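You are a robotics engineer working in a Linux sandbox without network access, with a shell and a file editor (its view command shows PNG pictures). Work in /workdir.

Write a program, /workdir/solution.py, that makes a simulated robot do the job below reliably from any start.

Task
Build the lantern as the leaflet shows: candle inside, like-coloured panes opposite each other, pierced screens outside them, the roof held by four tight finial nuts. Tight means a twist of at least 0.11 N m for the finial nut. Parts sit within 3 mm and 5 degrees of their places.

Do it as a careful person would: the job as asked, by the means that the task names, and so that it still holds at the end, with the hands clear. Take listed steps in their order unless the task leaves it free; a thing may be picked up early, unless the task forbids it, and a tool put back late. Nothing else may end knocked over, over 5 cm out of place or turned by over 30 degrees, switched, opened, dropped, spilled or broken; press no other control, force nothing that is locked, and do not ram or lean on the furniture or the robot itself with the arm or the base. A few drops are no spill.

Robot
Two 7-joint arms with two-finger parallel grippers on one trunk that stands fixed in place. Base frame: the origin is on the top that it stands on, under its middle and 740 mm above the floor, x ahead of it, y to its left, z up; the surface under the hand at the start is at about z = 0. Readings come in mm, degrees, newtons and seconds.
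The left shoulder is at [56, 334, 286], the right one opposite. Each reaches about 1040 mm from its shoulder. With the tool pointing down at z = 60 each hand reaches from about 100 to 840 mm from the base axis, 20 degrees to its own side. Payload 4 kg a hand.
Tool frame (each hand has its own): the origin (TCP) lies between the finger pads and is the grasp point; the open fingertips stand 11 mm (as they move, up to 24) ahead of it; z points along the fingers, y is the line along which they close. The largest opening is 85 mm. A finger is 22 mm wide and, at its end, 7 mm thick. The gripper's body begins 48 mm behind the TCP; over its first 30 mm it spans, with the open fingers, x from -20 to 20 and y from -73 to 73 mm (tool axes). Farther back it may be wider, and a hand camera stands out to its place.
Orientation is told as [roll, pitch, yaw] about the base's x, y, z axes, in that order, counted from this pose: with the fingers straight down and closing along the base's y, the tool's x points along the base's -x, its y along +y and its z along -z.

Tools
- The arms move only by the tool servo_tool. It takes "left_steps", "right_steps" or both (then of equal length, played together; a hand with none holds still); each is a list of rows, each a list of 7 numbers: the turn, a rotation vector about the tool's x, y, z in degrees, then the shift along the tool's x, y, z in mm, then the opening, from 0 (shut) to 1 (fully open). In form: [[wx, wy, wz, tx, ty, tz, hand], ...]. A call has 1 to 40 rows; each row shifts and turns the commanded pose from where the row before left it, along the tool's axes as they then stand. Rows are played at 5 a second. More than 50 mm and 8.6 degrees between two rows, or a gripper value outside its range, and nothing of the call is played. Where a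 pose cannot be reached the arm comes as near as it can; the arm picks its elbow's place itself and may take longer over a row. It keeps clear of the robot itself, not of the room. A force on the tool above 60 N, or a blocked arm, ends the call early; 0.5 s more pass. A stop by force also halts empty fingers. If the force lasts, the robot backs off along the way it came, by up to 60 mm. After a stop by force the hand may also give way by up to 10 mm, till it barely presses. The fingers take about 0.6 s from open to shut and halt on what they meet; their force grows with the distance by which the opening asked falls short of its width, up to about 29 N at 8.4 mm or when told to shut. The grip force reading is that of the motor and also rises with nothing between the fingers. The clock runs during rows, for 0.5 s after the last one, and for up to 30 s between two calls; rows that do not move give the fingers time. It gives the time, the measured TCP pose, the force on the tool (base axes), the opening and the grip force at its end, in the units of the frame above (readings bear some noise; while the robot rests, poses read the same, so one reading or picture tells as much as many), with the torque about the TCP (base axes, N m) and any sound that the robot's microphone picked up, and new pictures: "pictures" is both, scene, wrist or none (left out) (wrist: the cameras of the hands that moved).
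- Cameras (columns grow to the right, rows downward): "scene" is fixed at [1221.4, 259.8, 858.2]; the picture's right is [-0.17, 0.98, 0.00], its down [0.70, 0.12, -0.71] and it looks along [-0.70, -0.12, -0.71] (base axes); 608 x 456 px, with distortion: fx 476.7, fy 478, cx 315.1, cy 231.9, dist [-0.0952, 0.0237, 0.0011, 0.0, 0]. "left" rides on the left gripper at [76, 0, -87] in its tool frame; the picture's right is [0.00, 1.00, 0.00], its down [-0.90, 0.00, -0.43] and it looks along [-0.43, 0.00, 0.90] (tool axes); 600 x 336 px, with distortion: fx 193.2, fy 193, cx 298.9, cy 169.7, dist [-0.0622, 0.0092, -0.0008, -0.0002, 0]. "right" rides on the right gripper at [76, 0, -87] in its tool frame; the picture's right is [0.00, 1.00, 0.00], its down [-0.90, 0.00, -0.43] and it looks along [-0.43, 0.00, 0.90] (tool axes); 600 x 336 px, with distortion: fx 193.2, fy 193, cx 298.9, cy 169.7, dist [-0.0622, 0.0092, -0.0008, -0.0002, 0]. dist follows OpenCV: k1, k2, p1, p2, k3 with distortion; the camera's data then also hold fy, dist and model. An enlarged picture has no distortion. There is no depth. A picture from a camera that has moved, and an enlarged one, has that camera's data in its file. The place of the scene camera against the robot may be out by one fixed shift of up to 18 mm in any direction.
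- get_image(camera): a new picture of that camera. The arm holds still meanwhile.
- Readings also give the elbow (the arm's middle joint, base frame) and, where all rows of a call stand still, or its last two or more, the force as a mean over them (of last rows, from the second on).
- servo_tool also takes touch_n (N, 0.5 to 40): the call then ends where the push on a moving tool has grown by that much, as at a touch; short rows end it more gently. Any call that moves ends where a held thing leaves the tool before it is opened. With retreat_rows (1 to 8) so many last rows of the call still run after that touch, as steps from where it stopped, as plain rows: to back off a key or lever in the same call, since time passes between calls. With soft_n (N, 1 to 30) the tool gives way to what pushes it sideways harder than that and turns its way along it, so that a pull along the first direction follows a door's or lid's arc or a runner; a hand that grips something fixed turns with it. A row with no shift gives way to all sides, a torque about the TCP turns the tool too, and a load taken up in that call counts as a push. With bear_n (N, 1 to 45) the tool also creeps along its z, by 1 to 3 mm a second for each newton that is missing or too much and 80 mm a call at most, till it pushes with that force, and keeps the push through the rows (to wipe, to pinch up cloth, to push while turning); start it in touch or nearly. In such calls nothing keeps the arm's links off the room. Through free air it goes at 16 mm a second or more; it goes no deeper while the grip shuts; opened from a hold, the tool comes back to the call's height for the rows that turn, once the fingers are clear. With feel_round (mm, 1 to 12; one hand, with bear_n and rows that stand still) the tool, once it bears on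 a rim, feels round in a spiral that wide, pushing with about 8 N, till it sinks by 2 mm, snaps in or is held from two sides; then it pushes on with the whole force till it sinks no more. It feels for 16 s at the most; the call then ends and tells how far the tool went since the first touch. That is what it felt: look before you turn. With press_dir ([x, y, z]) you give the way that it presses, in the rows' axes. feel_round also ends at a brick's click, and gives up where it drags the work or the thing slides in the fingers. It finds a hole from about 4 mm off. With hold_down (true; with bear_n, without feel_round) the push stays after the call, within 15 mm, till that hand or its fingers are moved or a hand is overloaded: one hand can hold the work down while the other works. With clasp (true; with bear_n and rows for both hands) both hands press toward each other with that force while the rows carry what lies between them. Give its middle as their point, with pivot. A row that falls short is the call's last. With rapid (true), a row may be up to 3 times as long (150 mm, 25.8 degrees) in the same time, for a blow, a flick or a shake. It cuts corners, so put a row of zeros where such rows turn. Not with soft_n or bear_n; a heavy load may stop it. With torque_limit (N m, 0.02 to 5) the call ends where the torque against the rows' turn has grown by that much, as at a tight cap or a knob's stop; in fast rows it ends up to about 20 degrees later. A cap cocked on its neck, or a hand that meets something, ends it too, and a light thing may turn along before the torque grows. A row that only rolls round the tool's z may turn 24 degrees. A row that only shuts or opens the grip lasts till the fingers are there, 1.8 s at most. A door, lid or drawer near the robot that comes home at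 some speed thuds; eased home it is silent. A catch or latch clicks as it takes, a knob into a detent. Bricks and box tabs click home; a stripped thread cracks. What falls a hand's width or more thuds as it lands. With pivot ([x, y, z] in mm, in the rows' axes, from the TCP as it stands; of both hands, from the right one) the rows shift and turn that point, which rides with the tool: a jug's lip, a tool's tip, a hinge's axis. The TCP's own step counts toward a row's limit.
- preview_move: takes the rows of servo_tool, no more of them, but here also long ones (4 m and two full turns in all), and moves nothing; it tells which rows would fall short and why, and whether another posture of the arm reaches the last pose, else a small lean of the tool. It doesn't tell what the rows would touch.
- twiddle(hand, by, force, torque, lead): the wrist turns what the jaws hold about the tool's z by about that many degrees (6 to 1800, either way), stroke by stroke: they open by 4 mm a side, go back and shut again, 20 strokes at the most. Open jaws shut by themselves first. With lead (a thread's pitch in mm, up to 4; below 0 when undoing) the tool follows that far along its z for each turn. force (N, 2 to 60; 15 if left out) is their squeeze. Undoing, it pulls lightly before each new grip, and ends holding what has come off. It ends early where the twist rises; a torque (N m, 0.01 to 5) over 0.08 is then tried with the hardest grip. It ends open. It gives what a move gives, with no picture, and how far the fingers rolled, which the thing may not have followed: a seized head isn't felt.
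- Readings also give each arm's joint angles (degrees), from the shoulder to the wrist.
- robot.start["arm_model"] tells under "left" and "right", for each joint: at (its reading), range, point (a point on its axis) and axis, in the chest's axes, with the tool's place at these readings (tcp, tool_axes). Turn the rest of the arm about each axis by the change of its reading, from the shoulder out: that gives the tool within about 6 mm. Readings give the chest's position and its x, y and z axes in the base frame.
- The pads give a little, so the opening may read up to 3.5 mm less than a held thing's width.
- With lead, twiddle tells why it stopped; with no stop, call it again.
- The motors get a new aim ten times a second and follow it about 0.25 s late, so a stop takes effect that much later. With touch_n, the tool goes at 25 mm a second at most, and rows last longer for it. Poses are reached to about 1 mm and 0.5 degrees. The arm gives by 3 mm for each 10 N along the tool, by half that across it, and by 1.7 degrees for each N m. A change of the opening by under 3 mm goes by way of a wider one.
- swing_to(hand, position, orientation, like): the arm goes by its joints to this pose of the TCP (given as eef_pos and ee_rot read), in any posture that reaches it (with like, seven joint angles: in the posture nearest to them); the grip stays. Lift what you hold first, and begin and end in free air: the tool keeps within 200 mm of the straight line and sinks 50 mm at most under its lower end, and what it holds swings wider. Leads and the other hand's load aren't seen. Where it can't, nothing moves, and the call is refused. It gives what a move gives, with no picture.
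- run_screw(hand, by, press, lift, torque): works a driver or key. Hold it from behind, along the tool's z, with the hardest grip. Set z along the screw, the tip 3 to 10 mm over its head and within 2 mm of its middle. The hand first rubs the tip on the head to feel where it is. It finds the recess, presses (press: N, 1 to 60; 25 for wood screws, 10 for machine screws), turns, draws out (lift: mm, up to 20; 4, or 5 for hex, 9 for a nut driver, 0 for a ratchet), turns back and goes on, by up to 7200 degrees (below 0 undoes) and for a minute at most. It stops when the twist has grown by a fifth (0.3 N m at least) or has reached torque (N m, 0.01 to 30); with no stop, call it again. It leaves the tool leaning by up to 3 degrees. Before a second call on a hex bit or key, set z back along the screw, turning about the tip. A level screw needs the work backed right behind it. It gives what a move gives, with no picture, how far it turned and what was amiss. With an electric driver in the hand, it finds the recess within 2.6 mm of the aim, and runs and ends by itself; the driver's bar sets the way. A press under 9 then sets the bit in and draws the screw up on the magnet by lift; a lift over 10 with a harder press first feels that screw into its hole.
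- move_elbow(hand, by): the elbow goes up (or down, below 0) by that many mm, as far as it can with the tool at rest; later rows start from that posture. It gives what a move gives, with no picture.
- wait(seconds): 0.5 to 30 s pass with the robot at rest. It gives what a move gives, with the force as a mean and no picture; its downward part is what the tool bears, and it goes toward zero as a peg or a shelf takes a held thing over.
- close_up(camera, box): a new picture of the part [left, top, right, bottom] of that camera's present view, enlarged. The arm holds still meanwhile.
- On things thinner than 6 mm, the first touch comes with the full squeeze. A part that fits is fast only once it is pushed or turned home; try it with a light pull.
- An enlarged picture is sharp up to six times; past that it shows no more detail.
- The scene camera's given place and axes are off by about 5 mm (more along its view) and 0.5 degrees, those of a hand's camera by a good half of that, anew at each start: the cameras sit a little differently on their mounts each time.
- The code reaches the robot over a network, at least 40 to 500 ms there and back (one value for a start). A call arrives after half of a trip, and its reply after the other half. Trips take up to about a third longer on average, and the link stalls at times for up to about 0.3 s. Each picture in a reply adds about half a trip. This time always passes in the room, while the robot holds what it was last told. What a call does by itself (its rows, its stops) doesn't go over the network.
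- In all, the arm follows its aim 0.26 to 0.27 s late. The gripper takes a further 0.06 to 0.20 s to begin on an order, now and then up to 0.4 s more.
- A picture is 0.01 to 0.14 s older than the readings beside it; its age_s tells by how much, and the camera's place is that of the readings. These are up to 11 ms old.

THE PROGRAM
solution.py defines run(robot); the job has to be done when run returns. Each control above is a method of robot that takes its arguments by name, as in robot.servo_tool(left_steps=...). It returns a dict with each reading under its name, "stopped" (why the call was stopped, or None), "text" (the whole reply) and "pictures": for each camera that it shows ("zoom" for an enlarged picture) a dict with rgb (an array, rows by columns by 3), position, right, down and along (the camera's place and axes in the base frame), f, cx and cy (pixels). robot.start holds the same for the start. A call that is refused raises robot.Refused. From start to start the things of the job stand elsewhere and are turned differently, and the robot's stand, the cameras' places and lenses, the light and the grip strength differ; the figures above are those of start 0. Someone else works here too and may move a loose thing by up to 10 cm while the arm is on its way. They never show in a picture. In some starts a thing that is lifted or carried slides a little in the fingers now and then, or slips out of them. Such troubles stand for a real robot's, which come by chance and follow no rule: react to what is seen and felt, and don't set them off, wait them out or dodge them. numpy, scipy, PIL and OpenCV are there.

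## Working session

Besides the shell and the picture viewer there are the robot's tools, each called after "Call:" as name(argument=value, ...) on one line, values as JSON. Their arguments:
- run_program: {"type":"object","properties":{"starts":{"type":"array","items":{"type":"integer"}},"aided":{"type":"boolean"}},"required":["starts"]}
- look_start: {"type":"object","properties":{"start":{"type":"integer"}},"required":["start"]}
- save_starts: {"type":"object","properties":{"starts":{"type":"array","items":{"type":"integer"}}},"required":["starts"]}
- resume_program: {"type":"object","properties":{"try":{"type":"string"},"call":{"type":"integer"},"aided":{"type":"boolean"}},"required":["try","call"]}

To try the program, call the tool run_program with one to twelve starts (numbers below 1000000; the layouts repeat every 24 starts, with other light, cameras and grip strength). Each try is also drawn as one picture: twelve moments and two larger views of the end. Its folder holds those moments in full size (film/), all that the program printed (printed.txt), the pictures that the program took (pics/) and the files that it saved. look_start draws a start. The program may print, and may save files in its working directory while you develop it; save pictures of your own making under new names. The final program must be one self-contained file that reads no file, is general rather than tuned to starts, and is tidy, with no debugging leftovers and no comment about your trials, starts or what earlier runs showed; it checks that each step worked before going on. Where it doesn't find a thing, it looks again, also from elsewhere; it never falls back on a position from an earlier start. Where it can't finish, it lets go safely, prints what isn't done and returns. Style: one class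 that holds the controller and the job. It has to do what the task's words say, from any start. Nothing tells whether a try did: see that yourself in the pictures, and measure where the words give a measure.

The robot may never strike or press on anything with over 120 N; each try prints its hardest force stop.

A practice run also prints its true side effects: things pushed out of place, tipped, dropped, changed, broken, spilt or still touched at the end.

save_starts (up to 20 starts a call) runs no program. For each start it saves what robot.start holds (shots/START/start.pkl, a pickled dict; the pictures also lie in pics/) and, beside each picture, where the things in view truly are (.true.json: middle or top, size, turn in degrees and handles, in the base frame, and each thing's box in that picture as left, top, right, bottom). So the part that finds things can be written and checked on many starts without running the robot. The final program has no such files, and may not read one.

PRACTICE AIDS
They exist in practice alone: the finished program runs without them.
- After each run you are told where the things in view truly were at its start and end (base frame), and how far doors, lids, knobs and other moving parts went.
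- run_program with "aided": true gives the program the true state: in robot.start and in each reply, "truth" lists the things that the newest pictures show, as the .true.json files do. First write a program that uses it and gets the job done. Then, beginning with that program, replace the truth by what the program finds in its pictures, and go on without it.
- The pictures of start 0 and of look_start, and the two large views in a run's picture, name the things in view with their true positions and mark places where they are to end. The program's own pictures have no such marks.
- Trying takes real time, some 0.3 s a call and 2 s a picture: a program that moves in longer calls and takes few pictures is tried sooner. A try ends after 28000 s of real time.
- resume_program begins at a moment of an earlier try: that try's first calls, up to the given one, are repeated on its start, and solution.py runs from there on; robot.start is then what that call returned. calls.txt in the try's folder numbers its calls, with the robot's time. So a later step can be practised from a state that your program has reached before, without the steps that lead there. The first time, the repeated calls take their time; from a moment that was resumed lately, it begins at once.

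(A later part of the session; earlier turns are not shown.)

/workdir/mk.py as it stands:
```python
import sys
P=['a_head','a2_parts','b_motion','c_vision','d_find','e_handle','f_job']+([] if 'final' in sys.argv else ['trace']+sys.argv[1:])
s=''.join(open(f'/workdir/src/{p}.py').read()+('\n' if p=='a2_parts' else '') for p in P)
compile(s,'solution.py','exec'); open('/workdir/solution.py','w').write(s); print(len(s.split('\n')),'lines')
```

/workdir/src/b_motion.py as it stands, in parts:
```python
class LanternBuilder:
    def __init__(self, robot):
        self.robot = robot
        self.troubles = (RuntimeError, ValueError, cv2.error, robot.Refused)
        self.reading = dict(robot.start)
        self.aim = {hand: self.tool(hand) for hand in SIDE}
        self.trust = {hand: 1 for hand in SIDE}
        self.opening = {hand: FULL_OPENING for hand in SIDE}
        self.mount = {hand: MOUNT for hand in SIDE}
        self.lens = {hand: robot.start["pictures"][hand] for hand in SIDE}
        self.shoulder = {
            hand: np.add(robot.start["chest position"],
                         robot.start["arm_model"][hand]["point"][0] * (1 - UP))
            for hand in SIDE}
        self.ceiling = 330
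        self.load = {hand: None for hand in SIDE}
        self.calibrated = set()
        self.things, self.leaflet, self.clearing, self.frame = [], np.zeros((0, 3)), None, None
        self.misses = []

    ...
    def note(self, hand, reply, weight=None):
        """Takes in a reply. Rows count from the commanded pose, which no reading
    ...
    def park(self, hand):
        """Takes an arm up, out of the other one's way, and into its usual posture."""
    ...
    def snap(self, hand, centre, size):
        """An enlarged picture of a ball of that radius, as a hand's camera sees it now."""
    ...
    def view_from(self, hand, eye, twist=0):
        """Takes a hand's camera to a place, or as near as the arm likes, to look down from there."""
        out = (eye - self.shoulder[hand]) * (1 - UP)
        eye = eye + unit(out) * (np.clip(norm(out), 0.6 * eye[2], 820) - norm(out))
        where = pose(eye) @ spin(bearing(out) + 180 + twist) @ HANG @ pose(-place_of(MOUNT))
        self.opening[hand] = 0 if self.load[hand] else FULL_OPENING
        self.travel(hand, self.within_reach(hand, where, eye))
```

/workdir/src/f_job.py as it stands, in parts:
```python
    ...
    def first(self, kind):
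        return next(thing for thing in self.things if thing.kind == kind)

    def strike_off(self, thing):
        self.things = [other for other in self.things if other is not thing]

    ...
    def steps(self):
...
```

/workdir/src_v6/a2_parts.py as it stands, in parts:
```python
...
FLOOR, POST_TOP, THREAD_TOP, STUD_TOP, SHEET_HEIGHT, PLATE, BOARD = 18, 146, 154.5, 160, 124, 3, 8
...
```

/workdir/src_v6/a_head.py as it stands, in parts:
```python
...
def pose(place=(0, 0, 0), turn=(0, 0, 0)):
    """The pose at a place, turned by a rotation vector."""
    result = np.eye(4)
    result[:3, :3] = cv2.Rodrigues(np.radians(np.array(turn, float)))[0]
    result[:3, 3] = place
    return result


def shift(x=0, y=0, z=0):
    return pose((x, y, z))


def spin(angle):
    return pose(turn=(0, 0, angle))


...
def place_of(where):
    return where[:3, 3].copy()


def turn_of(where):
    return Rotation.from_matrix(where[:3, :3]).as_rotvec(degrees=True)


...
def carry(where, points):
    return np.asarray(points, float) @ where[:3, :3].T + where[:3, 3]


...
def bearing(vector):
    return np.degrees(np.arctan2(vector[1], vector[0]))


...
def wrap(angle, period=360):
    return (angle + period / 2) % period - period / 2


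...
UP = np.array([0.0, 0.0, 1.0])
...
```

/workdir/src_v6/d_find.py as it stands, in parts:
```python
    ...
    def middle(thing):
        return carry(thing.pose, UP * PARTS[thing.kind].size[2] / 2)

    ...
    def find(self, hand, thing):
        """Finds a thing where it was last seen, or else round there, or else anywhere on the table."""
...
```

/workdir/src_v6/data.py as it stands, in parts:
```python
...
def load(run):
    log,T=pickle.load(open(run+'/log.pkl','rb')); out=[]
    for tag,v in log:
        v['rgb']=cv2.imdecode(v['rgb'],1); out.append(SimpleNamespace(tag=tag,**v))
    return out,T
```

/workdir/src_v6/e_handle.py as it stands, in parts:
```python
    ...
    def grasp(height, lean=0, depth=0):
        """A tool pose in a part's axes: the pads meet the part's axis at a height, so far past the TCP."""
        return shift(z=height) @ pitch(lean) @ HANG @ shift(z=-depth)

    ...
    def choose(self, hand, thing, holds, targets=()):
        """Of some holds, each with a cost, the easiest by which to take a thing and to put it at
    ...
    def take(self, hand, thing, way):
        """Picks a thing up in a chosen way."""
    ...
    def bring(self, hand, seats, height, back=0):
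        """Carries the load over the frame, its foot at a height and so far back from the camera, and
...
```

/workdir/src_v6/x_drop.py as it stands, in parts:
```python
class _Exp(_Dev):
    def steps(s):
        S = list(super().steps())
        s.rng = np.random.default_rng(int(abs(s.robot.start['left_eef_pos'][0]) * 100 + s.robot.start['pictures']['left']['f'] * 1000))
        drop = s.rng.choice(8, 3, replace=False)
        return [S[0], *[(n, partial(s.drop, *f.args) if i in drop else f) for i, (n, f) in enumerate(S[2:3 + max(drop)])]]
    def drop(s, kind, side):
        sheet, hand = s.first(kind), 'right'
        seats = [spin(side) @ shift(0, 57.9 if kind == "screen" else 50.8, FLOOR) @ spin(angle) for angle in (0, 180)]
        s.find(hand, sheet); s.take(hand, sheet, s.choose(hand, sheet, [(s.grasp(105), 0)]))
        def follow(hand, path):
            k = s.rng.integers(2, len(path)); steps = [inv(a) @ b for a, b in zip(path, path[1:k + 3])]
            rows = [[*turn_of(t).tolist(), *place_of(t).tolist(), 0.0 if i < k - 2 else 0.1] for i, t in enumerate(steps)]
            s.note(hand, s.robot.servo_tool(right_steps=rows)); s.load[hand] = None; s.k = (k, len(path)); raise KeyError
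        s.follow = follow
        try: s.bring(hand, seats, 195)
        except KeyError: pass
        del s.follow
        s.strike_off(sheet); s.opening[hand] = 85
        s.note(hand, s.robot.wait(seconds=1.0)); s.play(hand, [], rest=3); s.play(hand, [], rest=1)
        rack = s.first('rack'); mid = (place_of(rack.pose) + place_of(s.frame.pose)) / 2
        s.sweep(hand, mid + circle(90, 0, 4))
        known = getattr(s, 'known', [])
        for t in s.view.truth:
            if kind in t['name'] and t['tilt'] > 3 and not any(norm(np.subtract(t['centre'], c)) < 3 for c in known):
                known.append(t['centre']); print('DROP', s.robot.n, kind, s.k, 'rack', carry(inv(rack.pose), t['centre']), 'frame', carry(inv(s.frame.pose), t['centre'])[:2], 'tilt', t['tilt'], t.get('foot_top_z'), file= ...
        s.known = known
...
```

View /workdir/pics/m.png

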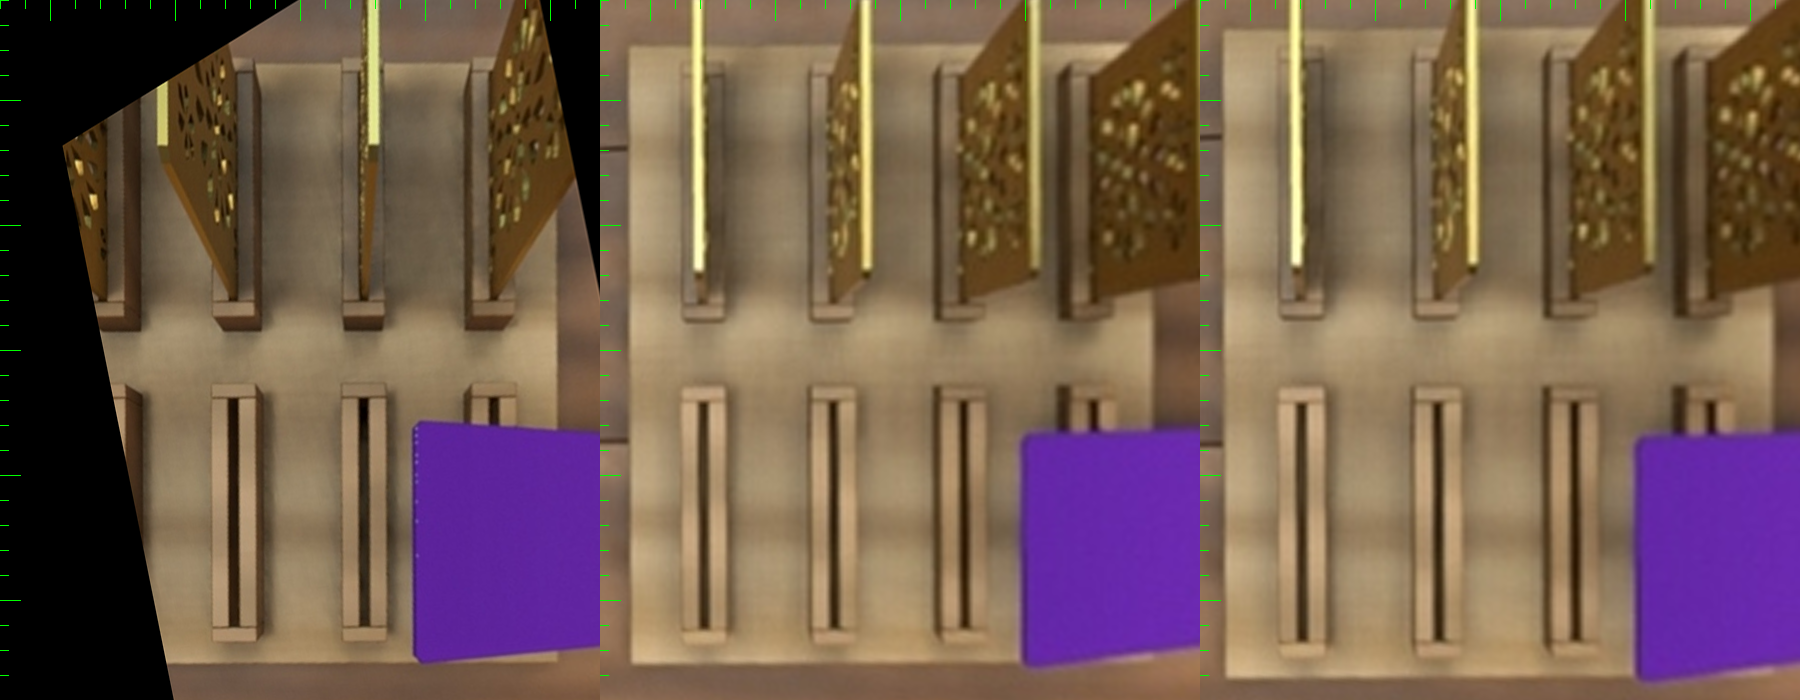

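```bash
cd /workdir; cat > src/x_fall.py <<'E'
class _Exp(_Dev):
    def build(s):
        S = list(super().steps())
        s.rng = np.random.default_rng(int(abs(s.robot.start['left_eef_pos'][0]) * 100 + s.robot.start['pictures']['left']['f'] * 1000))
        try:
            S[0][1](); s.strike_off(s.first('candle'))
            for base in (2, 6):
                k = s.rng.integers(4)
                for _, f in S[base:base + k]: f()
                s.drop(*S[base + k][1].args)
        except RuntimeError as e: print(e, file=_OUT)
    def drop(s, kind, side):
        sheet, hand = s.first(kind), 'right'
        seats = [spin(side) @ shift(0, 57.9 if kind == "screen" else 50.8, FLOOR) @ spin(angle) for angle in (0, 180)]
        s.find(hand, sheet); s.take(hand, sheet, s.choose(hand, sheet, [(s.grasp(105), 0)]))
        def follow(hand, path):
            k = s.rng.integers(1, 5); steps = [inv(a) @ b for a, b in zip(path, path[1:k + 4])]
            rows = [[*turn_of(t).tolist(), *place_of(t).tolist(), 0.0 if i < k else 0.1] for i, t in enumerate(steps)]
            s.note(hand, s.robot.servo_tool(right_steps=rows)); s.load[hand] = None; s.k = int(k); raise KeyError
        s.follow = follow
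        try: s.bring(hand, seats, 195)
        except KeyError: pass
        del s.follow
        s.note(hand, s.robot.wait(seconds=1.5)); s.park(hand); n = s.robot.n
        state = {k: v for k, v in vars(s).items() if k not in ('robot', 'troubles', 'view', 'lens', 'things', 'frame')}
        state['lens'] = {h: dict(l, rgb=np.zeros((336, 600, 0))) for h, l in s.lens.items()}
        state['things'] = [dict(kind=t.kind, pose=t.pose) for t in s.things]
        state['which'] = [t is sheet for t in s.things].index(True); state['side'] = side
        centre = s.middle(sheet) * (1 - UP); way = spin(bearing(centre - s.shoulder[hand])); state['views'] = []
        for out, aside in ((0, -120), (130, -120), (130, 120), (0, 120)):
            s.view_from(hand, centre + carry(way, (out, aside, 400))); v = s.snap(hand, centre + 30 * UP, 125); state['views'].append(v.n)
        T = [t for t in s.view.truth if kind in t['name'] and t['tilt'] > 3]; state['truth'] = T
        _pk.dump(state, open(f'state{n}.pkl', 'wb'))
        for t in T: print('DROP', n, kind, s.k, carry(inv(sheet.pose), t['centre']), 'yaw', round(wrap(t['yaw'] - bearing(sheet.pose[:, 0]), 180)), 'tilt', t['tilt'], t.get('foot_top_z'), file=_OUT)
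        s.strike_off(sheet)
E
python3 mk.py x_fall; grep -n "DROP" runs/030_start72/calls.txt | head -1; sed -n 205,212p runs/030_start72/calls.txt | cut -c1-150
```

```text
1314 lines
205 470.3 s servo_tool
206 471.8 s servo_tool
207 474.0 s servo_tool
208 475.6 s servo_tool
209 480.6 s servo_tool
210 483.4 s servo_tool
211 483.6 s close_up
212 486.2 s servo_tool
```

Call:
run_program(starts=[0,1,3,4,5,7,10,12,13,16,18,20], aided=true)

```text
start 0: the program ran to its end; ended at 257 s after 125 calls; force stops 0; side effects: none; picture: runs/031_start0/film.png
truly, at the start (base frame, mm): lantern frame middle [372.0, 148.0, 80.0], turned -17.0 degrees; pierced screen middle [281.0, -242.0, 70.0], turned -42.0 degrees; pierced screen middle [316.0, -203.0, 70.0], turned -42.0 degrees; pierced screen middle [351.0, -164.0, 70.0], turned -42.0 degrees; pierced screen middle [386.0, -126.0, 70.0], turned -42.0 degrees; orange pane middle [185.0, -154.0, 70.0], turned -42.0 degrees; purple pane middle [220.0, -115.0, 70.0], turned -42.0 degrees; orange pane middle [255.0, -77.0, 70.0], turned -42.0 degrees; purple pane middle [290.0, -38.0, 70.0], turned -42.0 degrees; pillar candle middle [726.0, 308.0, 51.0], turned -8.0 degrees; lantern roof middle [572.0, 276.0, 48.0], turned -139.0 degrees; finial nut middle [558.0, 141.0, 15.0], turned 70.0 degrees; finial nut middle [603.0, 2.0, 15.0], turned -34.0 degrees; finial nut middle [755.0, 163.0, 23.0], turned 25.0 degrees; finial nut middle [785.0, 102.0, 15.0], turned 142.0 degrees; lantern sheet board middle [286.0, -139.0, 15.0], turned 48.0 degrees
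truly, at the end (base frame, mm): lantern frame middle [372.0, 148.0, 80.0], turned -17.0 degrees; pierced screen middle [281.0, -242.0, 70.0], turned -42.0 degrees; pierced screen middle [315.0, -204.0, 70.0], turned -42.0 degrees; pierced screen middle [335.0, -182.0, 83.0], turned -42.0 degrees; pierced screen middle [317.0, 165.0, 80.0], turned -107.0 degrees; orange pane middle [117.0, -199.0, 6.0], turned -53.0 degrees; purple pane middle [220.0, -115.0, 70.0], turned -42.0 degrees; orange pane middle [324.0, 163.0, 80.0], turned -107.0 degrees; purple pane middle [290.0, -38.0, 70.0], turned -42.0 degrees; pillar candle middle [726.0, 308.0, 51.0], turned -8.0 degrees; lantern roof middle [572.0, 276.0, 48.0], turned -139.0 degrees; finial nut middle [558.0, 141.0, 15.0], turned 70.0 degrees; finial nut middle [603.0, 2.0, 15.0], turned -34.0 degrees; finial nut middle [755.0, 163.0, 23.0], turned 25.0 degrees; finial nut middle [785.0, 102.0, 15.0], turned 142.0 degrees; lantern sheet board middle [286.0, -140.0, 15.0], turned 48.0 degrees
DROP 79 orange pane 1 [-21.1 -79.6  -2. ] yaw -11 tilt 94 [0.0, 13.0]
DROP 117 screen 1 [ -0.  -22.4  75. ] yaw 0 tilt 31 [30.0, 137.0]
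   #124 257s servo r [241.5, -117.8, 313.1] [-0.3, -0.2, -130.6] o 85.1 F [0.1, -0.4, 0.5] J [ 37  -3 -11 108  -1  75   2] 125 calls

start 1: the program ran to its end; ended at 337 s after 162 calls; force stops 0; side effects: none; picture: runs/031_start1/film.png
truly, at the start (base frame, mm): lantern frame middle [374.0, 62.0, 80.0], turned 142.0 degrees; pierced screen middle [269.0, -240.0, 70.0], turned -45.0 degrees; pierced screen middle [306.0, -203.0, 70.0], turned -45.0 degrees; pierced screen middle [343.0, -166.0, 70.0], turned -45.0 degrees; pierced screen middle [380.0, -129.0, 70.0], turned -45.0 degrees; orange pane middle [178.0, -147.0, 70.0], turned -45.0 degrees; purple pane middle [215.0, -110.0, 70.0], turned -45.0 degrees; orange pane middle [252.0, -73.0, 70.0], turned -45.0 degrees; purple pane middle [289.0, -37.0, 70.0], turned -45.0 degrees; pillar candle middle [723.0, 388.0, 43.0], turned 26.0 degrees; lantern roof middle [584.0, 253.0, 48.0], turned -139.0 degrees; finial nut middle [621.0, 148.0, 23.0], turned -164.0 degrees; finial nut middle [777.0, 107.0, 10.0], turned 125.0 degrees; finial nut middle [720.0, 251.0, 23.0], turned 136.0 degrees; finial nut middle [831.0, 285.0, 15.0], turned -144.0 degrees; lantern sheet board middle [279.0, -138.0, 15.0], turned 45.0 degrees
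truly, at the end (base frame, mm): lantern frame middle [374.0, 62.0, 80.0], turned 142.0 degrees; pierced screen middle [266.0, -242.0, 70.0], turned -45.0 degrees; pierced screen middle [363.0, -166.0, 31.0], turned -57.0 degrees; pierced screen middle [338.0, 16.0, 80.0], turned -38.0 degrees; pierced screen middle [329.0, 98.0, 80.0], turned -128.0 degrees; orange pane middle [415.0, 30.0, 80.0], turned -128.0 degrees; purple pane middle [214.0, -112.0, 70.0], turned -46.0 degrees; orange pane middle [334.0, 93.0, 80.0], turned -128.0 degrees; purple pane middle [311.0, -17.0, 81.0], turned -40.0 degrees; pillar candle middle [723.0, 388.0, 43.0], turned 26.0 degrees; lantern roof middle [584.0, 253.0, 48.0], turned -139.0 degrees; finial nut middle [621.0, 148.0, 23.0], turned -164.0 degrees; finial nut middle [777.0, 107.0, 10.0], turned 125.0 degrees; finial nut middle [720.0, 251.0, 23.0], turned 136.0 degrees; finial nut middle [831.0, 285.0, 15.0], turned -144.0 degrees; lantern leaflet middle [487.0, 484.0, 133.0], turned 36.0 degrees
DROP 97 purple pane 1 [ 1.  30.7 74. ] yaw 5 tilt 35 [28.0, 137.0]
DROP 154 screen 3 [13.9 69.  23. ] yaw -12 tilt 90 [30.0, 32.0]
   #161 337s servo r [199.9, -157.0, 313.8] [-0.1, 0.1, -129.4] o 85.3 F [0.3, -0.8, -1.0] J [ 37 -11 -11 115  -2  76   4] 162 calls

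start 3: the program ran to its end; ended at 284 s after 143 calls; force stops 0; side effects: none; picture: runs/031_start3/film.png
truly, at the start (base frame, mm): lantern frame middle [503.0, -29.0, 80.0], turned -153.0 degrees; pierced screen middle [266.0, -231.0, 70.0], turned -45.0 degrees; pierced screen middle [303.0, -194.0, 70.0], turned -45.0 degrees; pierced screen middle [340.0, -158.0, 70.0], turned -45.0 degrees; pierced screen middle [376.0, -121.0, 70.0], turned -45.0 degrees; orange pane middle [175.0, -138.0, 70.0], turned -45.0 degrees; purple pane middle [212.0, -101.0, 70.0], turned -45.0 degrees; orange pane middle [249.0, -65.0, 70.0], turned -45.0 degrees; purple pane middle [285.0, -28.0, 70.0], turned -45.0 degrees; pillar candle middle [746.0, 437.0, 22.0], turned -59.0 degrees; lantern roof middle [587.0, 257.0, 48.0], turned -143.0 degrees; finial nut middle [470.0, 160.0, 15.0], turned -19.0 degrees; finial nut middle [658.0, 118.0, 23.0], turned 50.0 degrees; finial nut middle [763.0, 170.0, 23.0], turned 95.0 degrees; finial nut middle [711.0, 268.0, 23.0], turned 108.0 degrees; lantern sheet board middle [276.0, -129.0, 15.0], turned 45.0 degrees
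truly, at the end (base frame, mm): lantern frame middle [503.0, -29.0, 80.0], turned -153.0 degrees; pierced screen middle [266.0, -231.0, 70.0], turned -45.0 degrees; pierced screen middle [301.0, -195.0, 70.0], turned -45.0 degrees; pierced screen middle [317.0, -169.0, 83.0], turned -45.0 degrees; pierced screen middle [477.0, 22.0, 80.0], turned -153.0 degrees; orange pane middle [527.0, -74.0, 80.0], turned -153.0 degrees; purple pane middle [211.0, -102.0, 70.0], turned -45.0 degrees; orange pane middle [480.0, 16.0, 80.0], turned -153.0 degrees; purple pane middle [359.0, 13.0, 6.0], turned -50.0 degrees; pillar candle middle [746.0, 437.0, 22.0], turned -59.0 degrees; lantern roof middle [587.0, 257.0, 48.0], turned -143.0 degrees; finial nut middle [470.0, 160.0, 15.0], turned -19.0 degrees; finial nut middle [658.0, 118.0, 23.0], turned 50.0 degrees; finial nut middle [763.0, 170.0, 23.0], turned 95.0 degrees; finial nut middle [711.0, 268.0, 23.0], turned 108.0 degrees; lantern sheet board middle [276.0, -130.0, 15.0], turned 45.0 degrees
DROP 97 purple pane 2 [22.7 81.  -2. ] yaw -5 tilt 94 [0.0, 13.0]
DROP 135 screen 2 [ -8.3 -24.8  75. ] yaw 0 tilt 32 [30.0, 136.0]
   #142 284s servo r [229.4, -116.6, 312.3] [0.0, 0.0, -128.3] o 85.4 F [-0.1, -0.2, 0.4] J [ 19  -4 -30 109  -2  75   4] 143 calls

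start 4: the program ran to its end; ended at 418 s after 163 calls; force stops 0; side effects: none; picture: runs/031_start4/film.png
truly, at the start (base frame, mm): lantern frame middle [355.0, 122.0, 80.0], turned -1.0 degrees; pierced screen middle [226.0, -207.0, 70.0], turned -41.0 degrees; pierced screen middle [260.0, -167.0, 70.0], turned -41.0 degrees; pierced screen middle [294.0, -128.0, 70.0], turned -41.0 degrees; pierced screen middle [328.0, -89.0, 70.0], turned -41.0 degrees; orange pane middle [129.0, -120.0, 70.0], turned -41.0 degrees; purple pane middle [163.0, -81.0, 70.0], turned -41.0 degrees; orange pane middle [197.0, -42.0, 70.0], turned -41.0 degrees; purple pane middle [231.0, -3.0, 70.0], turned -41.0 degrees; pillar candle middle [747.0, 410.0, 22.0], turned 129.0 degrees; lantern roof middle [535.0, 264.0, 48.0], turned 14.0 degrees; finial nut middle [500.0, -19.0, 15.0], turned -126.0 degrees; finial nut middle [695.0, 93.0, 15.0], turned -139.0 degrees; finial nut middle [676.0, 198.0, 23.0], turned 17.0 degrees; finial nut middle [757.0, 177.0, 15.0], turned 29.0 degrees; lantern sheet board middle [229.0, -104.0, 15.0], turned 49.0 degrees
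truly, at the end (base frame, mm): lantern frame middle [355.0, 122.0, 80.0], turned -1.0 degrees; pierced screen middle [226.0, -207.0, 70.0], turned -41.0 degrees; pierced screen middle [343.0, -34.0, 18.0], turned 38.0 degrees; pierced screen middle [354.0, 64.0, 80.0], turned 179.0 degrees; pierced screen middle [297.0, 123.0, 80.0], turned -91.0 degrees; orange pane middle [407.0, 121.0, 80.0], turned -91.0 degrees; purple pane middle [161.0, -83.0, 70.0], turned -41.0 degrees; orange pane middle [304.0, 123.0, 80.0], turned -91.0 degrees; purple pane middle [205.0, -31.0, 32.0], turned -44.0 degrees; pillar candle middle [747.0, 410.0, 22.0], turned 129.0 degrees; lantern roof middle [535.0, 264.0, 48.0], turned 14.0 degrees; finial nut middle [500.0, -19.0, 15.0], turned -126.0 degrees; finial nut middle [695.0, 93.0, 15.0], turned -139.0 degrees; finial nut middle [676.0, 198.0, 23.0], turned 17.0 degrees; finial nut middle [757.0, 177.0, 15.0], turned 29.0 degrees; lantern sheet board middle [229.0, -104.0, 15.0], turned 49.0 degrees
DROP 98 purple pane 2 [ -1.4 -38.3  24. ] yaw -3 tilt 90 [30.0, 33.0]
DROP 155 screen 4 [-25.4 155.9  10. ] yaw 79 tilt 90 [0.0, 37.0]
   #162 416s servo r [149.6, -144.2, 315.0] [0.0, -0.2, -116.2] o 85.2 F [-0.2, -0.9, 0.4] J [ 54 -14  -8 116  -2  77   3] 163 calls

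start 5: the program ran to its end; ended at 117 s after 58 calls; force stops 0; side effects: none; picture: runs/031_start5/film.png
truly, at the start (base frame, mm): lantern frame middle [422.0, 49.0, 80.0], turned -104.0 degrees; pierced screen middle [187.0, -180.0, 70.0], turned -43.0 degrees; pierced screen middle [223.0, -142.0, 70.0], turned -43.0 degrees; pierced screen middle [259.0, -104.0, 70.0], turned -43.0 degrees; pierced screen middle [294.0, -67.0, 70.0], turned -43.0 degrees; orange pane middle [94.0, -90.0, 70.0], turned -43.0 degrees; purple pane middle [129.0, -52.0, 70.0], turned -43.0 degrees; orange pane middle [165.0, -15.0, 70.0], turned -43.0 degrees; purple pane middle [200.0, 23.0, 70.0], turned -43.0 degrees; pillar candle middle [563.0, 416.0, 51.0], turned -158.0 degrees; lantern roof middle [502.0, 304.0, 48.0], turned -135.0 degrees; finial nut middle [549.0, 115.0, 11.0], turned 137.0 degrees; finial nut middle [622.0, 178.0, 23.0], turned 38.0 degrees; finial nut middle [682.0, 162.0, 15.0], turned 119.0 degrees; finial nut middle [716.0, 376.0, 15.0], turned -36.0 degrees; lantern roof board middle [569.0, 294.0, 4.0], turned 45.0 degrees
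truly, at the end (base frame, mm): lantern frame middle [422.0, 49.0, 80.0], turned -104.0 degrees; pierced screen middle [187.0, -180.0, 70.0], turned -43.0 degrees; pierced screen middle [223.0, -142.0, 70.0], turned -43.0 degrees; pierced screen middle [259.0, -104.0, 70.0], turned -43.0 degrees; pierced screen middle [294.0, -67.0, 70.0], turned -43.0 degrees; orange pane middle [94.0, -90.0, 70.0], turned -43.0 degrees; purple pane middle [128.0, -54.0, 70.0], turned -43.0 degrees; orange pane middle [146.0, -29.0, 84.0], turned -43.0 degrees; purple pane middle [200.0, 23.0, 70.0], turned -43.0 degrees; pillar candle middle [563.0, 416.0, 51.0], turned -158.0 degrees; lantern roof middle [502.0, 304.0, 48.0], turned -135.0 degrees; finial nut middle [549.0, 115.0, 11.0], turned 137.0 degrees; finial nut middle [622.0, 178.0, 23.0], turned 38.0 degrees; finial nut middle [682.0, 162.0, 15.0], turned 119.0 degrees; finial nut middle [716.0, 376.0, 15.0], turned -36.0 degrees; lantern sheet board middle [194.0, -78.0, 15.0], turned 47.0 degrees
the orange pane slipped out of the fingers
   #58 117s servo r [191.8, -4.7, 306.2] [-0.3, 0.2, -61.3] o 0.0 F [0.7, -0.7, -0.1] J [ 22  13 -56  98  11  75  39] stopped in row 7 (right hand): the held thing left the tool; the commanded pose is now the measured one 58 calls

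start 7: the program ran to its end; ended at 416 s after 181 calls; force stops 0; side effects: none; picture: runs/031_start7/film.png
truly, at the start (base frame, mm): lantern frame middle [453.0, 42.0, 80.0], turned 18.0 degrees; pierced screen middle [222.0, -191.0, 70.0], turned -48.0 degrees; pierced screen middle [261.0, -156.0, 70.0], turned -48.0 degrees; pierced screen middle [300.0, -121.0, 70.0], turned -48.0 degrees; pierced screen middle [338.0, -86.0, 70.0], turned -48.0 degrees; orange pane middle [136.0, -94.0, 70.0], turned -48.0 degrees; purple pane middle [175.0, -59.0, 70.0], turned -48.0 degrees; orange pane middle [214.0, -24.0, 70.0], turned -48.0 degrees; purple pane middle [252.0, 11.0, 70.0], turned -48.0 degrees; pillar candle middle [695.0, 452.0, 22.0], turned -40.0 degrees; lantern roof middle [538.0, 273.0, 48.0], turned -136.0 degrees; finial nut middle [618.0, 91.0, 23.0], turned 24.0 degrees; finial nut middle [637.0, 143.0, 23.0], turned 173.0 degrees; finial nut middle [654.0, 233.0, 23.0], turned 24.0 degrees; finial nut middle [775.0, 326.0, 15.0], turned -1.0 degrees; lantern leaflet middle [463.0, 523.0, 133.0], turned 44.0 degrees
truly, at the end (base frame, mm): lantern frame middle [453.0, 42.0, 80.0], turned 18.0 degrees; pierced screen middle [219.0, -193.0, 70.0], turned -49.0 degrees; pierced screen middle [252.0, -157.0, 48.0], turned -49.0 degrees; pierced screen middle [398.0, 23.0, 80.0], turned -72.0 degrees; pierced screen middle [436.0, 97.0, 80.0], turned -162.0 degrees; orange pane middle [469.0, -6.0, 80.0], turned -162.0 degrees; purple pane middle [95.0, -101.0, 23.0], turned -49.0 degrees; orange pane middle [438.0, 91.0, 80.0], turned -162.0 degrees; purple pane middle [405.0, 27.0, 80.0], turned -72.0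 degrees; pillar candle middle [695.0, 452.0, 22.0], turned -40.0 degrees; lantern roof middle [538.0, 273.0, 48.0], turned -136.0 degrees; finial nut middle [618.0, 91.0, 23.0], turned 24.0 degrees; finial nut middle [637.0, 143.0, 23.0], turned 173.0 degrees; finial nut middle [654.0, 233.0, 23.0], turned 24.0 degrees; finial nut middle [775.0, 326.0, 15.0], turned -1.0 degrees; lantern sheet board middle [236.0, -92.0, 15.0], turned 41.0 degrees
DROP 116 purple pane 2 [-22.  -85.1  15. ] yaw 0 tilt 110 [0.0, 46.0]
DROP 173 screen 1 [-5.1 -2.7 40. ] yaw 0 tilt 51 [8.0, 88.0]
   #180 415s servo r [145.4, -136.6, 312.6] [-0.1, 0.0, -114.6] o 85.2 F [1.1, -0.1, 0.5] J [ 27 -15 -28 116  -7  77  13] 181 calls

start 10: the program ran to its end; ended at 350 s after 162 calls; force stops 0; side effects: none; picture: runs/031_start10/film.png
truly, at the start (base frame, mm): lantern frame middle [454.0, 39.0, 80.0], turned 145.0 degrees; pierced screen middle [264.0, -245.0, 70.0], turned -41.0 degrees; pierced screen middle [298.0, -205.0, 70.0], turned -41.0 degrees; pierced screen middle [332.0, -166.0, 70.0], turned -41.0 degrees; pierced screen middle [366.0, -126.0, 70.0], turned -41.0 degrees; orange pane middle [166.0, -160.0, 70.0], turned -41.0 degrees; purple pane middle [200.0, -120.0, 70.0], turned -41.0 degrees; orange pane middle [234.0, -81.0, 70.0], turned -41.0 degrees; purple pane middle [268.0, -41.0, 70.0], turned -41.0 degrees; pillar candle middle [720.0, 356.0, 51.0], turned -126.0 degrees; lantern roof middle [565.0, 255.0, 48.0], turned 56.0 degrees; finial nut middle [560.0, -17.0, 15.0], turned 152.0 degrees; finial nut middle [734.0, 139.0, 23.0], turned -97.0 degrees; finial nut middle [786.0, 199.0, 23.0], turned -1.0 degrees; finial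 nut middle [829.0, 243.0, 23.0], turned 52.0 degrees; lantern sheet board middle [266.0, -143.0, 15.0], turned 49.0 degrees
truly, at the end (base frame, mm): lantern frame middle [454.0, 39.0, 80.0], turned 145.0 degrees; pierced screen middle [263.0, -246.0, 70.0], turned -41.0 degrees; pierced screen middle [297.0, -206.0, 70.0], turned -41.0 degrees; pierced screen middle [381.0, -78.0, 20.0], turned -37.0 degrees; pierced screen middle [407.0, 72.0, 80.0], turned -125.0 degrees; orange pane middle [496.0, 11.0, 80.0], turned -125.0 degrees; purple pane middle [254.0, -75.0, 32.0], turned -52.0 degrees; orange pane middle [413.0, 69.0, 80.0], turned -125.0 degrees; purple pane middle [424.0, -2.0, 80.0], turned -35.0 degrees; pillar candle middle [720.0, 356.0, 51.0], turned -126.0 degrees; lantern roof middle [565.0, 255.0, 48.0], turned 56.0 degrees; finial nut middle [560.0, -17.0, 15.0], turned 152.0 degrees; finial nut middle [734.0, 139.0, 23.0], turned -97.0 degrees; finial nut middle [786.0, 199.0, 23.0], turned -1.0 degrees; finial nut middle [829.0, 243.0, 23.0], turned 52.0 degrees; lantern leaflet middle [452.0, 467.0, 133.0], turned 45.0 degrees
DROP 116 purple pane 3 [14.1 69.4 24. ] yaw -13 tilt 90 [30.0, 33.0]
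DROP 154 screen 4 [-20.2 101.   12. ] yaw 4 tilt 107 [0.0, 40.0]
   #161 350s servo r [223.3, -125.7, 313.6] [-0.2, 0.2, -128.3] o 85.2 F [-1.0, -0.5, -0.6] J [ 32  -6 -16 110  -2  75   4] 162 calls

start 12: the program ran to its end; ended at 155 s after 86 calls; force stops 0; side effects: none; picture: runs/031_start12/film.png
truly, at the start (base frame, mm): lantern frame middle [307.0, 173.0, 80.0], turned 25.0 degrees; pierced screen middle [222.0, -201.0, 70.0], turned -46.0 degrees; pierced screen middle [260.0, -165.0, 70.0], turned -46.0 degrees; pierced screen middle [297.0, -128.0, 70.0], turned -46.0 degrees; pierced screen middle [334.0, -92.0, 70.0], turned -46.0 degrees; orange pane middle [132.0, -107.0, 70.0], turned -46.0 degrees; purple pane middle [170.0, -71.0, 70.0], turned -46.0 degrees; orange pane middle [207.0, -34.0, 70.0], turned -46.0 degrees; purple pane middle [244.0, 2.0, 70.0], turned -46.0 degrees; pillar candle middle [684.0, 481.0, 43.0], turned 93.0 degrees; lantern roof middle [544.0, 272.0, 48.0], turned -134.0 degrees; finial nut middle [454.0, 22.0, 15.0], turned -172.0 degrees; finial nut middle [686.0, 97.0, 15.0], turned -136.0 degrees; finial nut middle [735.0, 158.0, 15.0], turned 176.0 degrees; finial nut middle [787.0, 260.0, 23.0], turned 1.0 degrees; lantern leaflet middle [441.0, 531.0, 133.0], turned 31.0 degrees
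truly, at the end (base frame, mm): lantern frame middle [307.0, 173.0, 80.0], turned 25.0 degrees; pierced screen middle [222.0, -201.0, 70.0], turned -46.0 degrees; pierced screen middle [260.0, -165.0, 70.0], turned -46.0 degrees; pierced screen middle [296.0, -129.0, 70.0], turned -46.0 degrees; pierced screen middle [350.0, -66.0, 24.0], turned -46.0 degrees; orange pane middle [132.0, -107.0, 70.0], turned -46.0 degrees; purple pane middle [168.0, -72.0, 70.0], turned -46.0 degrees; orange pane middle [204.0, -39.0, 49.0], turned -46.0 degrees; purple pane middle [244.0, 2.0, 70.0], turned -46.0 degrees; pillar candle middle [684.0, 481.0, 43.0], turned 93.0 degrees; lantern roof middle [544.0, 272.0, 48.0], turned -134.0 degrees; finial nut middle [454.0, 22.0, 15.0], turned -172.0 degrees; finial nut middle [686.0, 97.0, 15.0], turned -136.0 degrees; finial nut middle [735.0, 158.0, 15.0], turned 176.0 degrees; finial nut middle [787.0, 260.0, 23.0], turned 1.0 degrees; lantern sheet board middle [234.0, -99.0, 15.0], turned 44.0 degrees
DROP 59 orange pane 2 [ 1.  -5.2 41. ] yaw 0 tilt 50 [8.0, 91.0]
DROP 78 screen 4 [-7.9 28.2 16. ] yaw 0 tilt 68 [0.0, 48.0]
   #85 155s servo r [218.7, -66.9, 312.4] [-0.1, 0.1, -121.0] o 85.1 F [-0.1, 0.1, -1.1] J [ 30   2 -29 104   1  74   0] 86 calls

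start 13: the program ran to its end; ended at 273 s after 126 calls; force stops 0; side effects: none; picture: runs/031_start13/film.png
truly, at the start (base frame, mm): lantern frame middle [385.0, 108.0, 80.0], turned 129.0 degrees; pierced screen middle [273.0, -236.0, 70.0], turned -42.0 degrees; pierced screen middle [308.0, -197.0, 70.0], turned -42.0 degrees; pierced screen middle [343.0, -159.0, 70.0], turned -42.0 degrees; pierced screen middle [378.0, -120.0, 70.0], turned -42.0 degrees; orange pane middle [178.0, -147.0, 70.0], turned -42.0 degrees; purple pane middle [213.0, -109.0, 70.0], turned -42.0 degrees; orange pane middle [248.0, -70.0, 70.0], turned -42.0 degrees; purple pane middle [283.0, -32.0, 70.0], turned -42.0 degrees; pillar candle middle [696.0, 410.0, 43.0], turned 176.0 degrees; lantern roof middle [586.0, 260.0, 48.0], turned -137.0 degrees; finial nut middle [553.0, 1.0, 15.0], turned 168.0 degrees; finial nut middle [643.0, 31.0, 15.0], turned -65.0 degrees; finial nut middle [759.0, 122.0, 11.0], turned 39.0 degrees; finial nut middle [722.0, 307.0, 23.0], turned 153.0 degrees; lantern leaflet middle [470.0, 523.0, 133.0], turned 62.0 degrees
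truly, at the end (base frame, mm): lantern frame middle [385.0, 108.0, 80.0], turned 129.0 degrees; pierced screen middle [271.0, -237.0, 70.0], turned -43.0 degrees; pierced screen middle [307.0, -203.0, 48.0], turned -43.0 degrees; pierced screen middle [339.0, 72.0, 80.0], turned -51.0 degrees; pierced screen middle [349.0, 153.0, 80.0], turned -141.0 degrees; orange pane middle [177.0, -147.0, 70.0], turned -42.0 degrees; purple pane middle [212.0, -109.0, 70.0], turned -42.0 degrees; orange pane middle [267.0, -51.0, 83.0], turned -42.0 degrees; purple pane middle [284.0, -31.0, 70.0], turned -43.0 degrees; pillar candle middle [696.0, 410.0, 43.0], turned 176.0 degrees; lantern roof middle [586.0, 260.0, 48.0], turned -137.0 degrees; finial nut middle [553.0, 1.0, 15.0], turned 168.0 degrees; finial nut middle [643.0, 31.0, 15.0], turned -65.0 degrees; finial nut middle [759.0, 122.0, 11.0], turned 39.0 degrees; finial nut middle [722.0, 307.0, 23.0], turned 153.0 degrees; lantern sheet board middle [278.0, -134.0, 15.0], turned 47.0 degrees
DROP 60 orange pane 1 [ 0.2 28.  75. ] yaw 0 tilt 27 [27.0, 139.0]
DROP 118 screen 2 [ 2.9 -5.4 40. ] yaw 0 tilt 51 [8.0, 88.0]
   #125 272s servo r [204.9, -151.9, 313.0] [0.1, -0.2, -129.0] o 85.0 F [-1.0, -0.4, 1.2] J [ 22 -10 -22 114  -4  76   8] 126 calls

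start 16: the program ran to its end; ended at 333 s after 144 calls; force stops 0; side effects: none; picture: runs/031_start16/film.png
truly, at the start (base frame, mm): lantern frame middle [365.0, 124.0, 80.0], turned 169.0 degrees; pierced screen middle [278.0, -244.0, 70.0], turned -40.0 degrees; pierced screen middle [312.0, -204.0, 70.0], turned -40.0 degrees; pierced screen middle [346.0, -165.0, 70.0], turned -40.0 degrees; pierced screen middle [379.0, -125.0, 70.0], turned -40.0 degrees; orange pane middle [180.0, -159.0, 70.0], turned -40.0 degrees; purple pane middle [214.0, -119.0, 70.0], turned -40.0 degrees; orange pane middle [247.0, -80.0, 70.0], turned -40.0 degrees; purple pane middle [281.0, -40.0, 70.0], turned -40.0 degrees; pillar candle middle [683.0, 328.0, 51.0], turned 152.0 degrees; lantern roof middle [573.0, 233.0, 48.0], turned -135.0 degrees; finial nut middle [553.0, 25.0, 15.0], turned -71.0 degrees; finial nut middle [597.0, -12.0, 15.0], turned 180.0 degrees; finial nut middle [688.0, 190.0, 23.0], turned -159.0 degrees; finial nut middle [750.0, 257.0, 23.0], turned 138.0 degrees; lantern leaflet middle [504.0, 502.0, 133.0], turned 46.0 degrees
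truly, at the end (base frame, mm): lantern frame middle [365.0, 124.0, 80.0], turned 169.0 degrees; pierced screen middle [278.0, -244.0, 70.0], turned -41.0 degrees; pierced screen middle [311.0, -205.0, 70.0], turned -41.0 degrees; pierced screen middle [327.0, -185.0, 82.0], turned -41.0 degrees; pierced screen middle [308.0, 135.0, 80.0], turned -102.0 degrees; orange pane middle [415.0, 113.0, 80.0], turned -101.0 degrees; purple pane middle [214.0, -119.0, 70.0], turned -41.0 degrees; orange pane middle [316.0, 134.0, 80.0], turned -101.0 degrees; purple pane middle [343.0, 3.0, 16.0], turned -44.0 degrees; pillar candle middle [683.0, 328.0, 51.0], turned 152.0 degrees; lantern roof middle [573.0, 233.0, 48.0], turned -135.0 degrees; finial nut middle [553.0, 25.0, 15.0], turned -71.0 degrees; finial nut middle [597.0, -12.0, 15.0], turned 180.0 degrees; finial nut middle [688.0, 190.0, 23.0], turned -159.0 degrees; finial nut middle [750.0, 257.0, 23.0], turned 138.0 degrees; lantern sheet board middle [280.0, -142.0, 15.0], turned 49.0 degrees
DROP 98 purple pane 2 [18.7 72.9  8. ] yaw -3 tilt 86 [8.0, 23.0]
DROP 136 screen 1 [ -1.3 -26.3  74. ] yaw 0 tilt 28 [27.0, 138.0]
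   #143 333s servo r [235.4, -120.4, 311.8] [0.0, 0.1, -130.2] o 85.2 F [-0.2, -0.3, 0.5] J [ 42  -4  -8 109  -1  74   1] 144 calls

start 18: the program ran to its end; ended at 344 s after 143 calls; force stops 0; side effects: none; picture: runs/031_start18/film.png
truly, at the start (base frame, mm): lantern frame middle [450.0, 45.0, 80.0], turned -102.0 degrees; pierced screen middle [267.0, -234.0, 70.0], turned -44.0 degrees; pierced screen middle [303.0, -196.0, 70.0], turned -44.0 degrees; pierced screen middle [339.0, -159.0, 70.0], turned -44.0 degrees; pierced screen middle [375.0, -122.0, 70.0], turned -44.0 degrees; orange pane middle [174.0, -142.0, 70.0], turned -44.0 degrees; purple pane middle [210.0, -105.0, 70.0], turned -44.0 degrees; orange pane middle [247.0, -68.0, 70.0], turned -44.0 degrees; purple pane middle [283.0, -30.0, 70.0], turned -44.0 degrees; pillar candle middle [677.0, 351.0, 51.0], turned -88.0 degrees; lantern roof middle [572.0, 243.0, 48.0], turned -132.0 degrees; finial nut middle [572.0, -21.0, 15.0], turned 159.0 degrees; finial nut middle [740.0, 76.0, 15.0], turned -71.0 degrees; finial nut middle [723.0, 200.0, 23.0], turned -132.0 degrees; finial nut middle [695.0, 274.0, 23.0], turned 12.0 degrees; lantern sheet board middle [275.0, -132.0, 15.0], turned 46.0 degrees
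truly, at the end (base frame, mm): lantern frame middle [450.0, 45.0, 80.0], turned -102.0 degrees; pierced screen middle [265.0, -235.0, 70.0], turned -45.0 degrees; pierced screen middle [295.0, -196.0, 48.0], turned -45.0 degrees; pierced screen middle [439.0, -11.0, 80.0], turned 168.0 degrees; pierced screen middle [393.0, 57.0, 80.0], turned -102.0 degrees; orange pane middle [193.0, -123.0, 83.0], turned -44.0 degrees; purple pane middle [211.0, -104.0, 70.0], turned -45.0 degrees; orange pane middle [401.0, 55.0, 80.0], turned -102.0 degrees; purple pane middle [283.0, -31.0, 70.0], turned -44.0 degrees; pillar candle middle [677.0, 351.0, 51.0], turned -88.0 degrees; lantern roof middle [572.0, 243.0, 48.0], turned -132.0 degrees; finial nut middle [572.0, -21.0, 15.0], turned 159.0 degrees; finial nut middle [740.0, 76.0, 15.0], turned -71.0 degrees; finial nut middle [723.0, 200.0, 23.0], turned -132.0 degrees; finial nut middle [695.0, 274.0, 23.0], turned 12.0 degrees; lantern leaflet middle [485.0, 479.0, 133.0], turned 50.0 degrees
DROP 78 orange pane 1 [ 0.2 27.4 75. ] yaw 1 tilt 27 [27.0, 139.0]
DROP 135 screen 1 [-5.7 -3.3 40. ] yaw -1 tilt 51 [8.0, 88.0]
   #142 343s servo r [197.4, -153.6, 313.8] [0.0, 0.0, -127.7] o 85.2 F [-0.6, 0.2, -0.1] J [ 26 -12 -20 114  -4  76   8] 143 calls

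start 20: the program ran to its end; ended at 292 s after 144 calls; force stops 0; side effects: none; picture: runs/031_start20/film.png
truly, at the start (base frame, mm): lantern frame middle [466.0, 46.0, 80.0], turned -72.0 degrees; pierced screen middle [257.0, -236.0, 70.0], turned -44.0 degrees; pierced screen middle [293.0, -198.0, 70.0], turned -44.0 degrees; pierced screen middle [329.0, -161.0, 70.0], turned -44.0 degrees; pierced screen middle [365.0, -123.0, 70.0], turned -44.0 degrees; orange pane middle [164.0, -145.0, 70.0], turned -44.0 degrees; purple pane middle [200.0, -107.0, 70.0], turned -44.0 degrees; orange pane middle [236.0, -70.0, 70.0], turned -44.0 degrees; purple pane middle [272.0, -32.0, 70.0], turned -44.0 degrees; pillar candle middle [785.0, 368.0, 43.0], turned -132.0 degrees; lantern roof middle [554.0, 248.0, 48.0], turned -63.0 degrees; finial nut middle [666.0, 62.0, 23.0], turned 130.0 degrees; finial nut middle [745.0, 140.0, 23.0], turned 26.0 degrees; finial nut middle [714.0, 214.0, 23.0], turned -31.0 degrees; finial nut middle [858.0, 261.0, 15.0], turned -116.0 degrees; lantern sheet board middle [265.0, -134.0, 15.0], turned 46.0 degrees
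truly, at the end (base frame, mm): lantern frame middle [466.0, 46.0, 80.0], turned -72.0 degrees; pierced screen middle [257.0, -236.0, 70.0], turned -44.0 degrees; pierced screen middle [292.0, -199.0, 70.0], turned -44.0 degrees; pierced screen middle [322.0, -160.0, 48.0], turned -44.0 degrees; pierced screen middle [448.0, 101.0, 80.0], turned -162.0 degrees; orange pane middle [482.0, -2.0, 80.0], turned -162.0 degrees; purple pane middle [200.0, -107.0, 70.0], turned -44.0 degrees; orange pane middle [451.0, 94.0, 80.0], turned -162.0 degrees; purple pane middle [274.0, -31.0, 92.0], turned -51.0 degrees; pillar candle middle [785.0, 368.0, 43.0], turned -132.0 degrees; lantern roof middle [554.0, 248.0, 48.0], turned -63.0 degrees; finial nut middle [666.0, 62.0, 23.0], turned 130.0 degrees; finial nut middle [745.0, 140.0, 23.0], turned 26.0 degrees; finial nut middle [714.0, 214.0, 23.0], turned -31.0 degrees; finial nut middle [858.0, 261.0, 15.0], turned -116.0 degrees; lantern sheet board middle [265.0, -134.0, 15.0], turned 46.0 degrees
DROP 136 screen 3 [-5.8 -4.1 40. ] yaw 0 tilt 51 [8.0, 88.0]
   #143 292s servo r [220.2, -121.1, 312.6] [0.1, 0.0, -127.3] o 85.4 F [0.2, 0.4, -0.7] J [ 23  -5 -26 110  -2  75   4] 144 calls
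```

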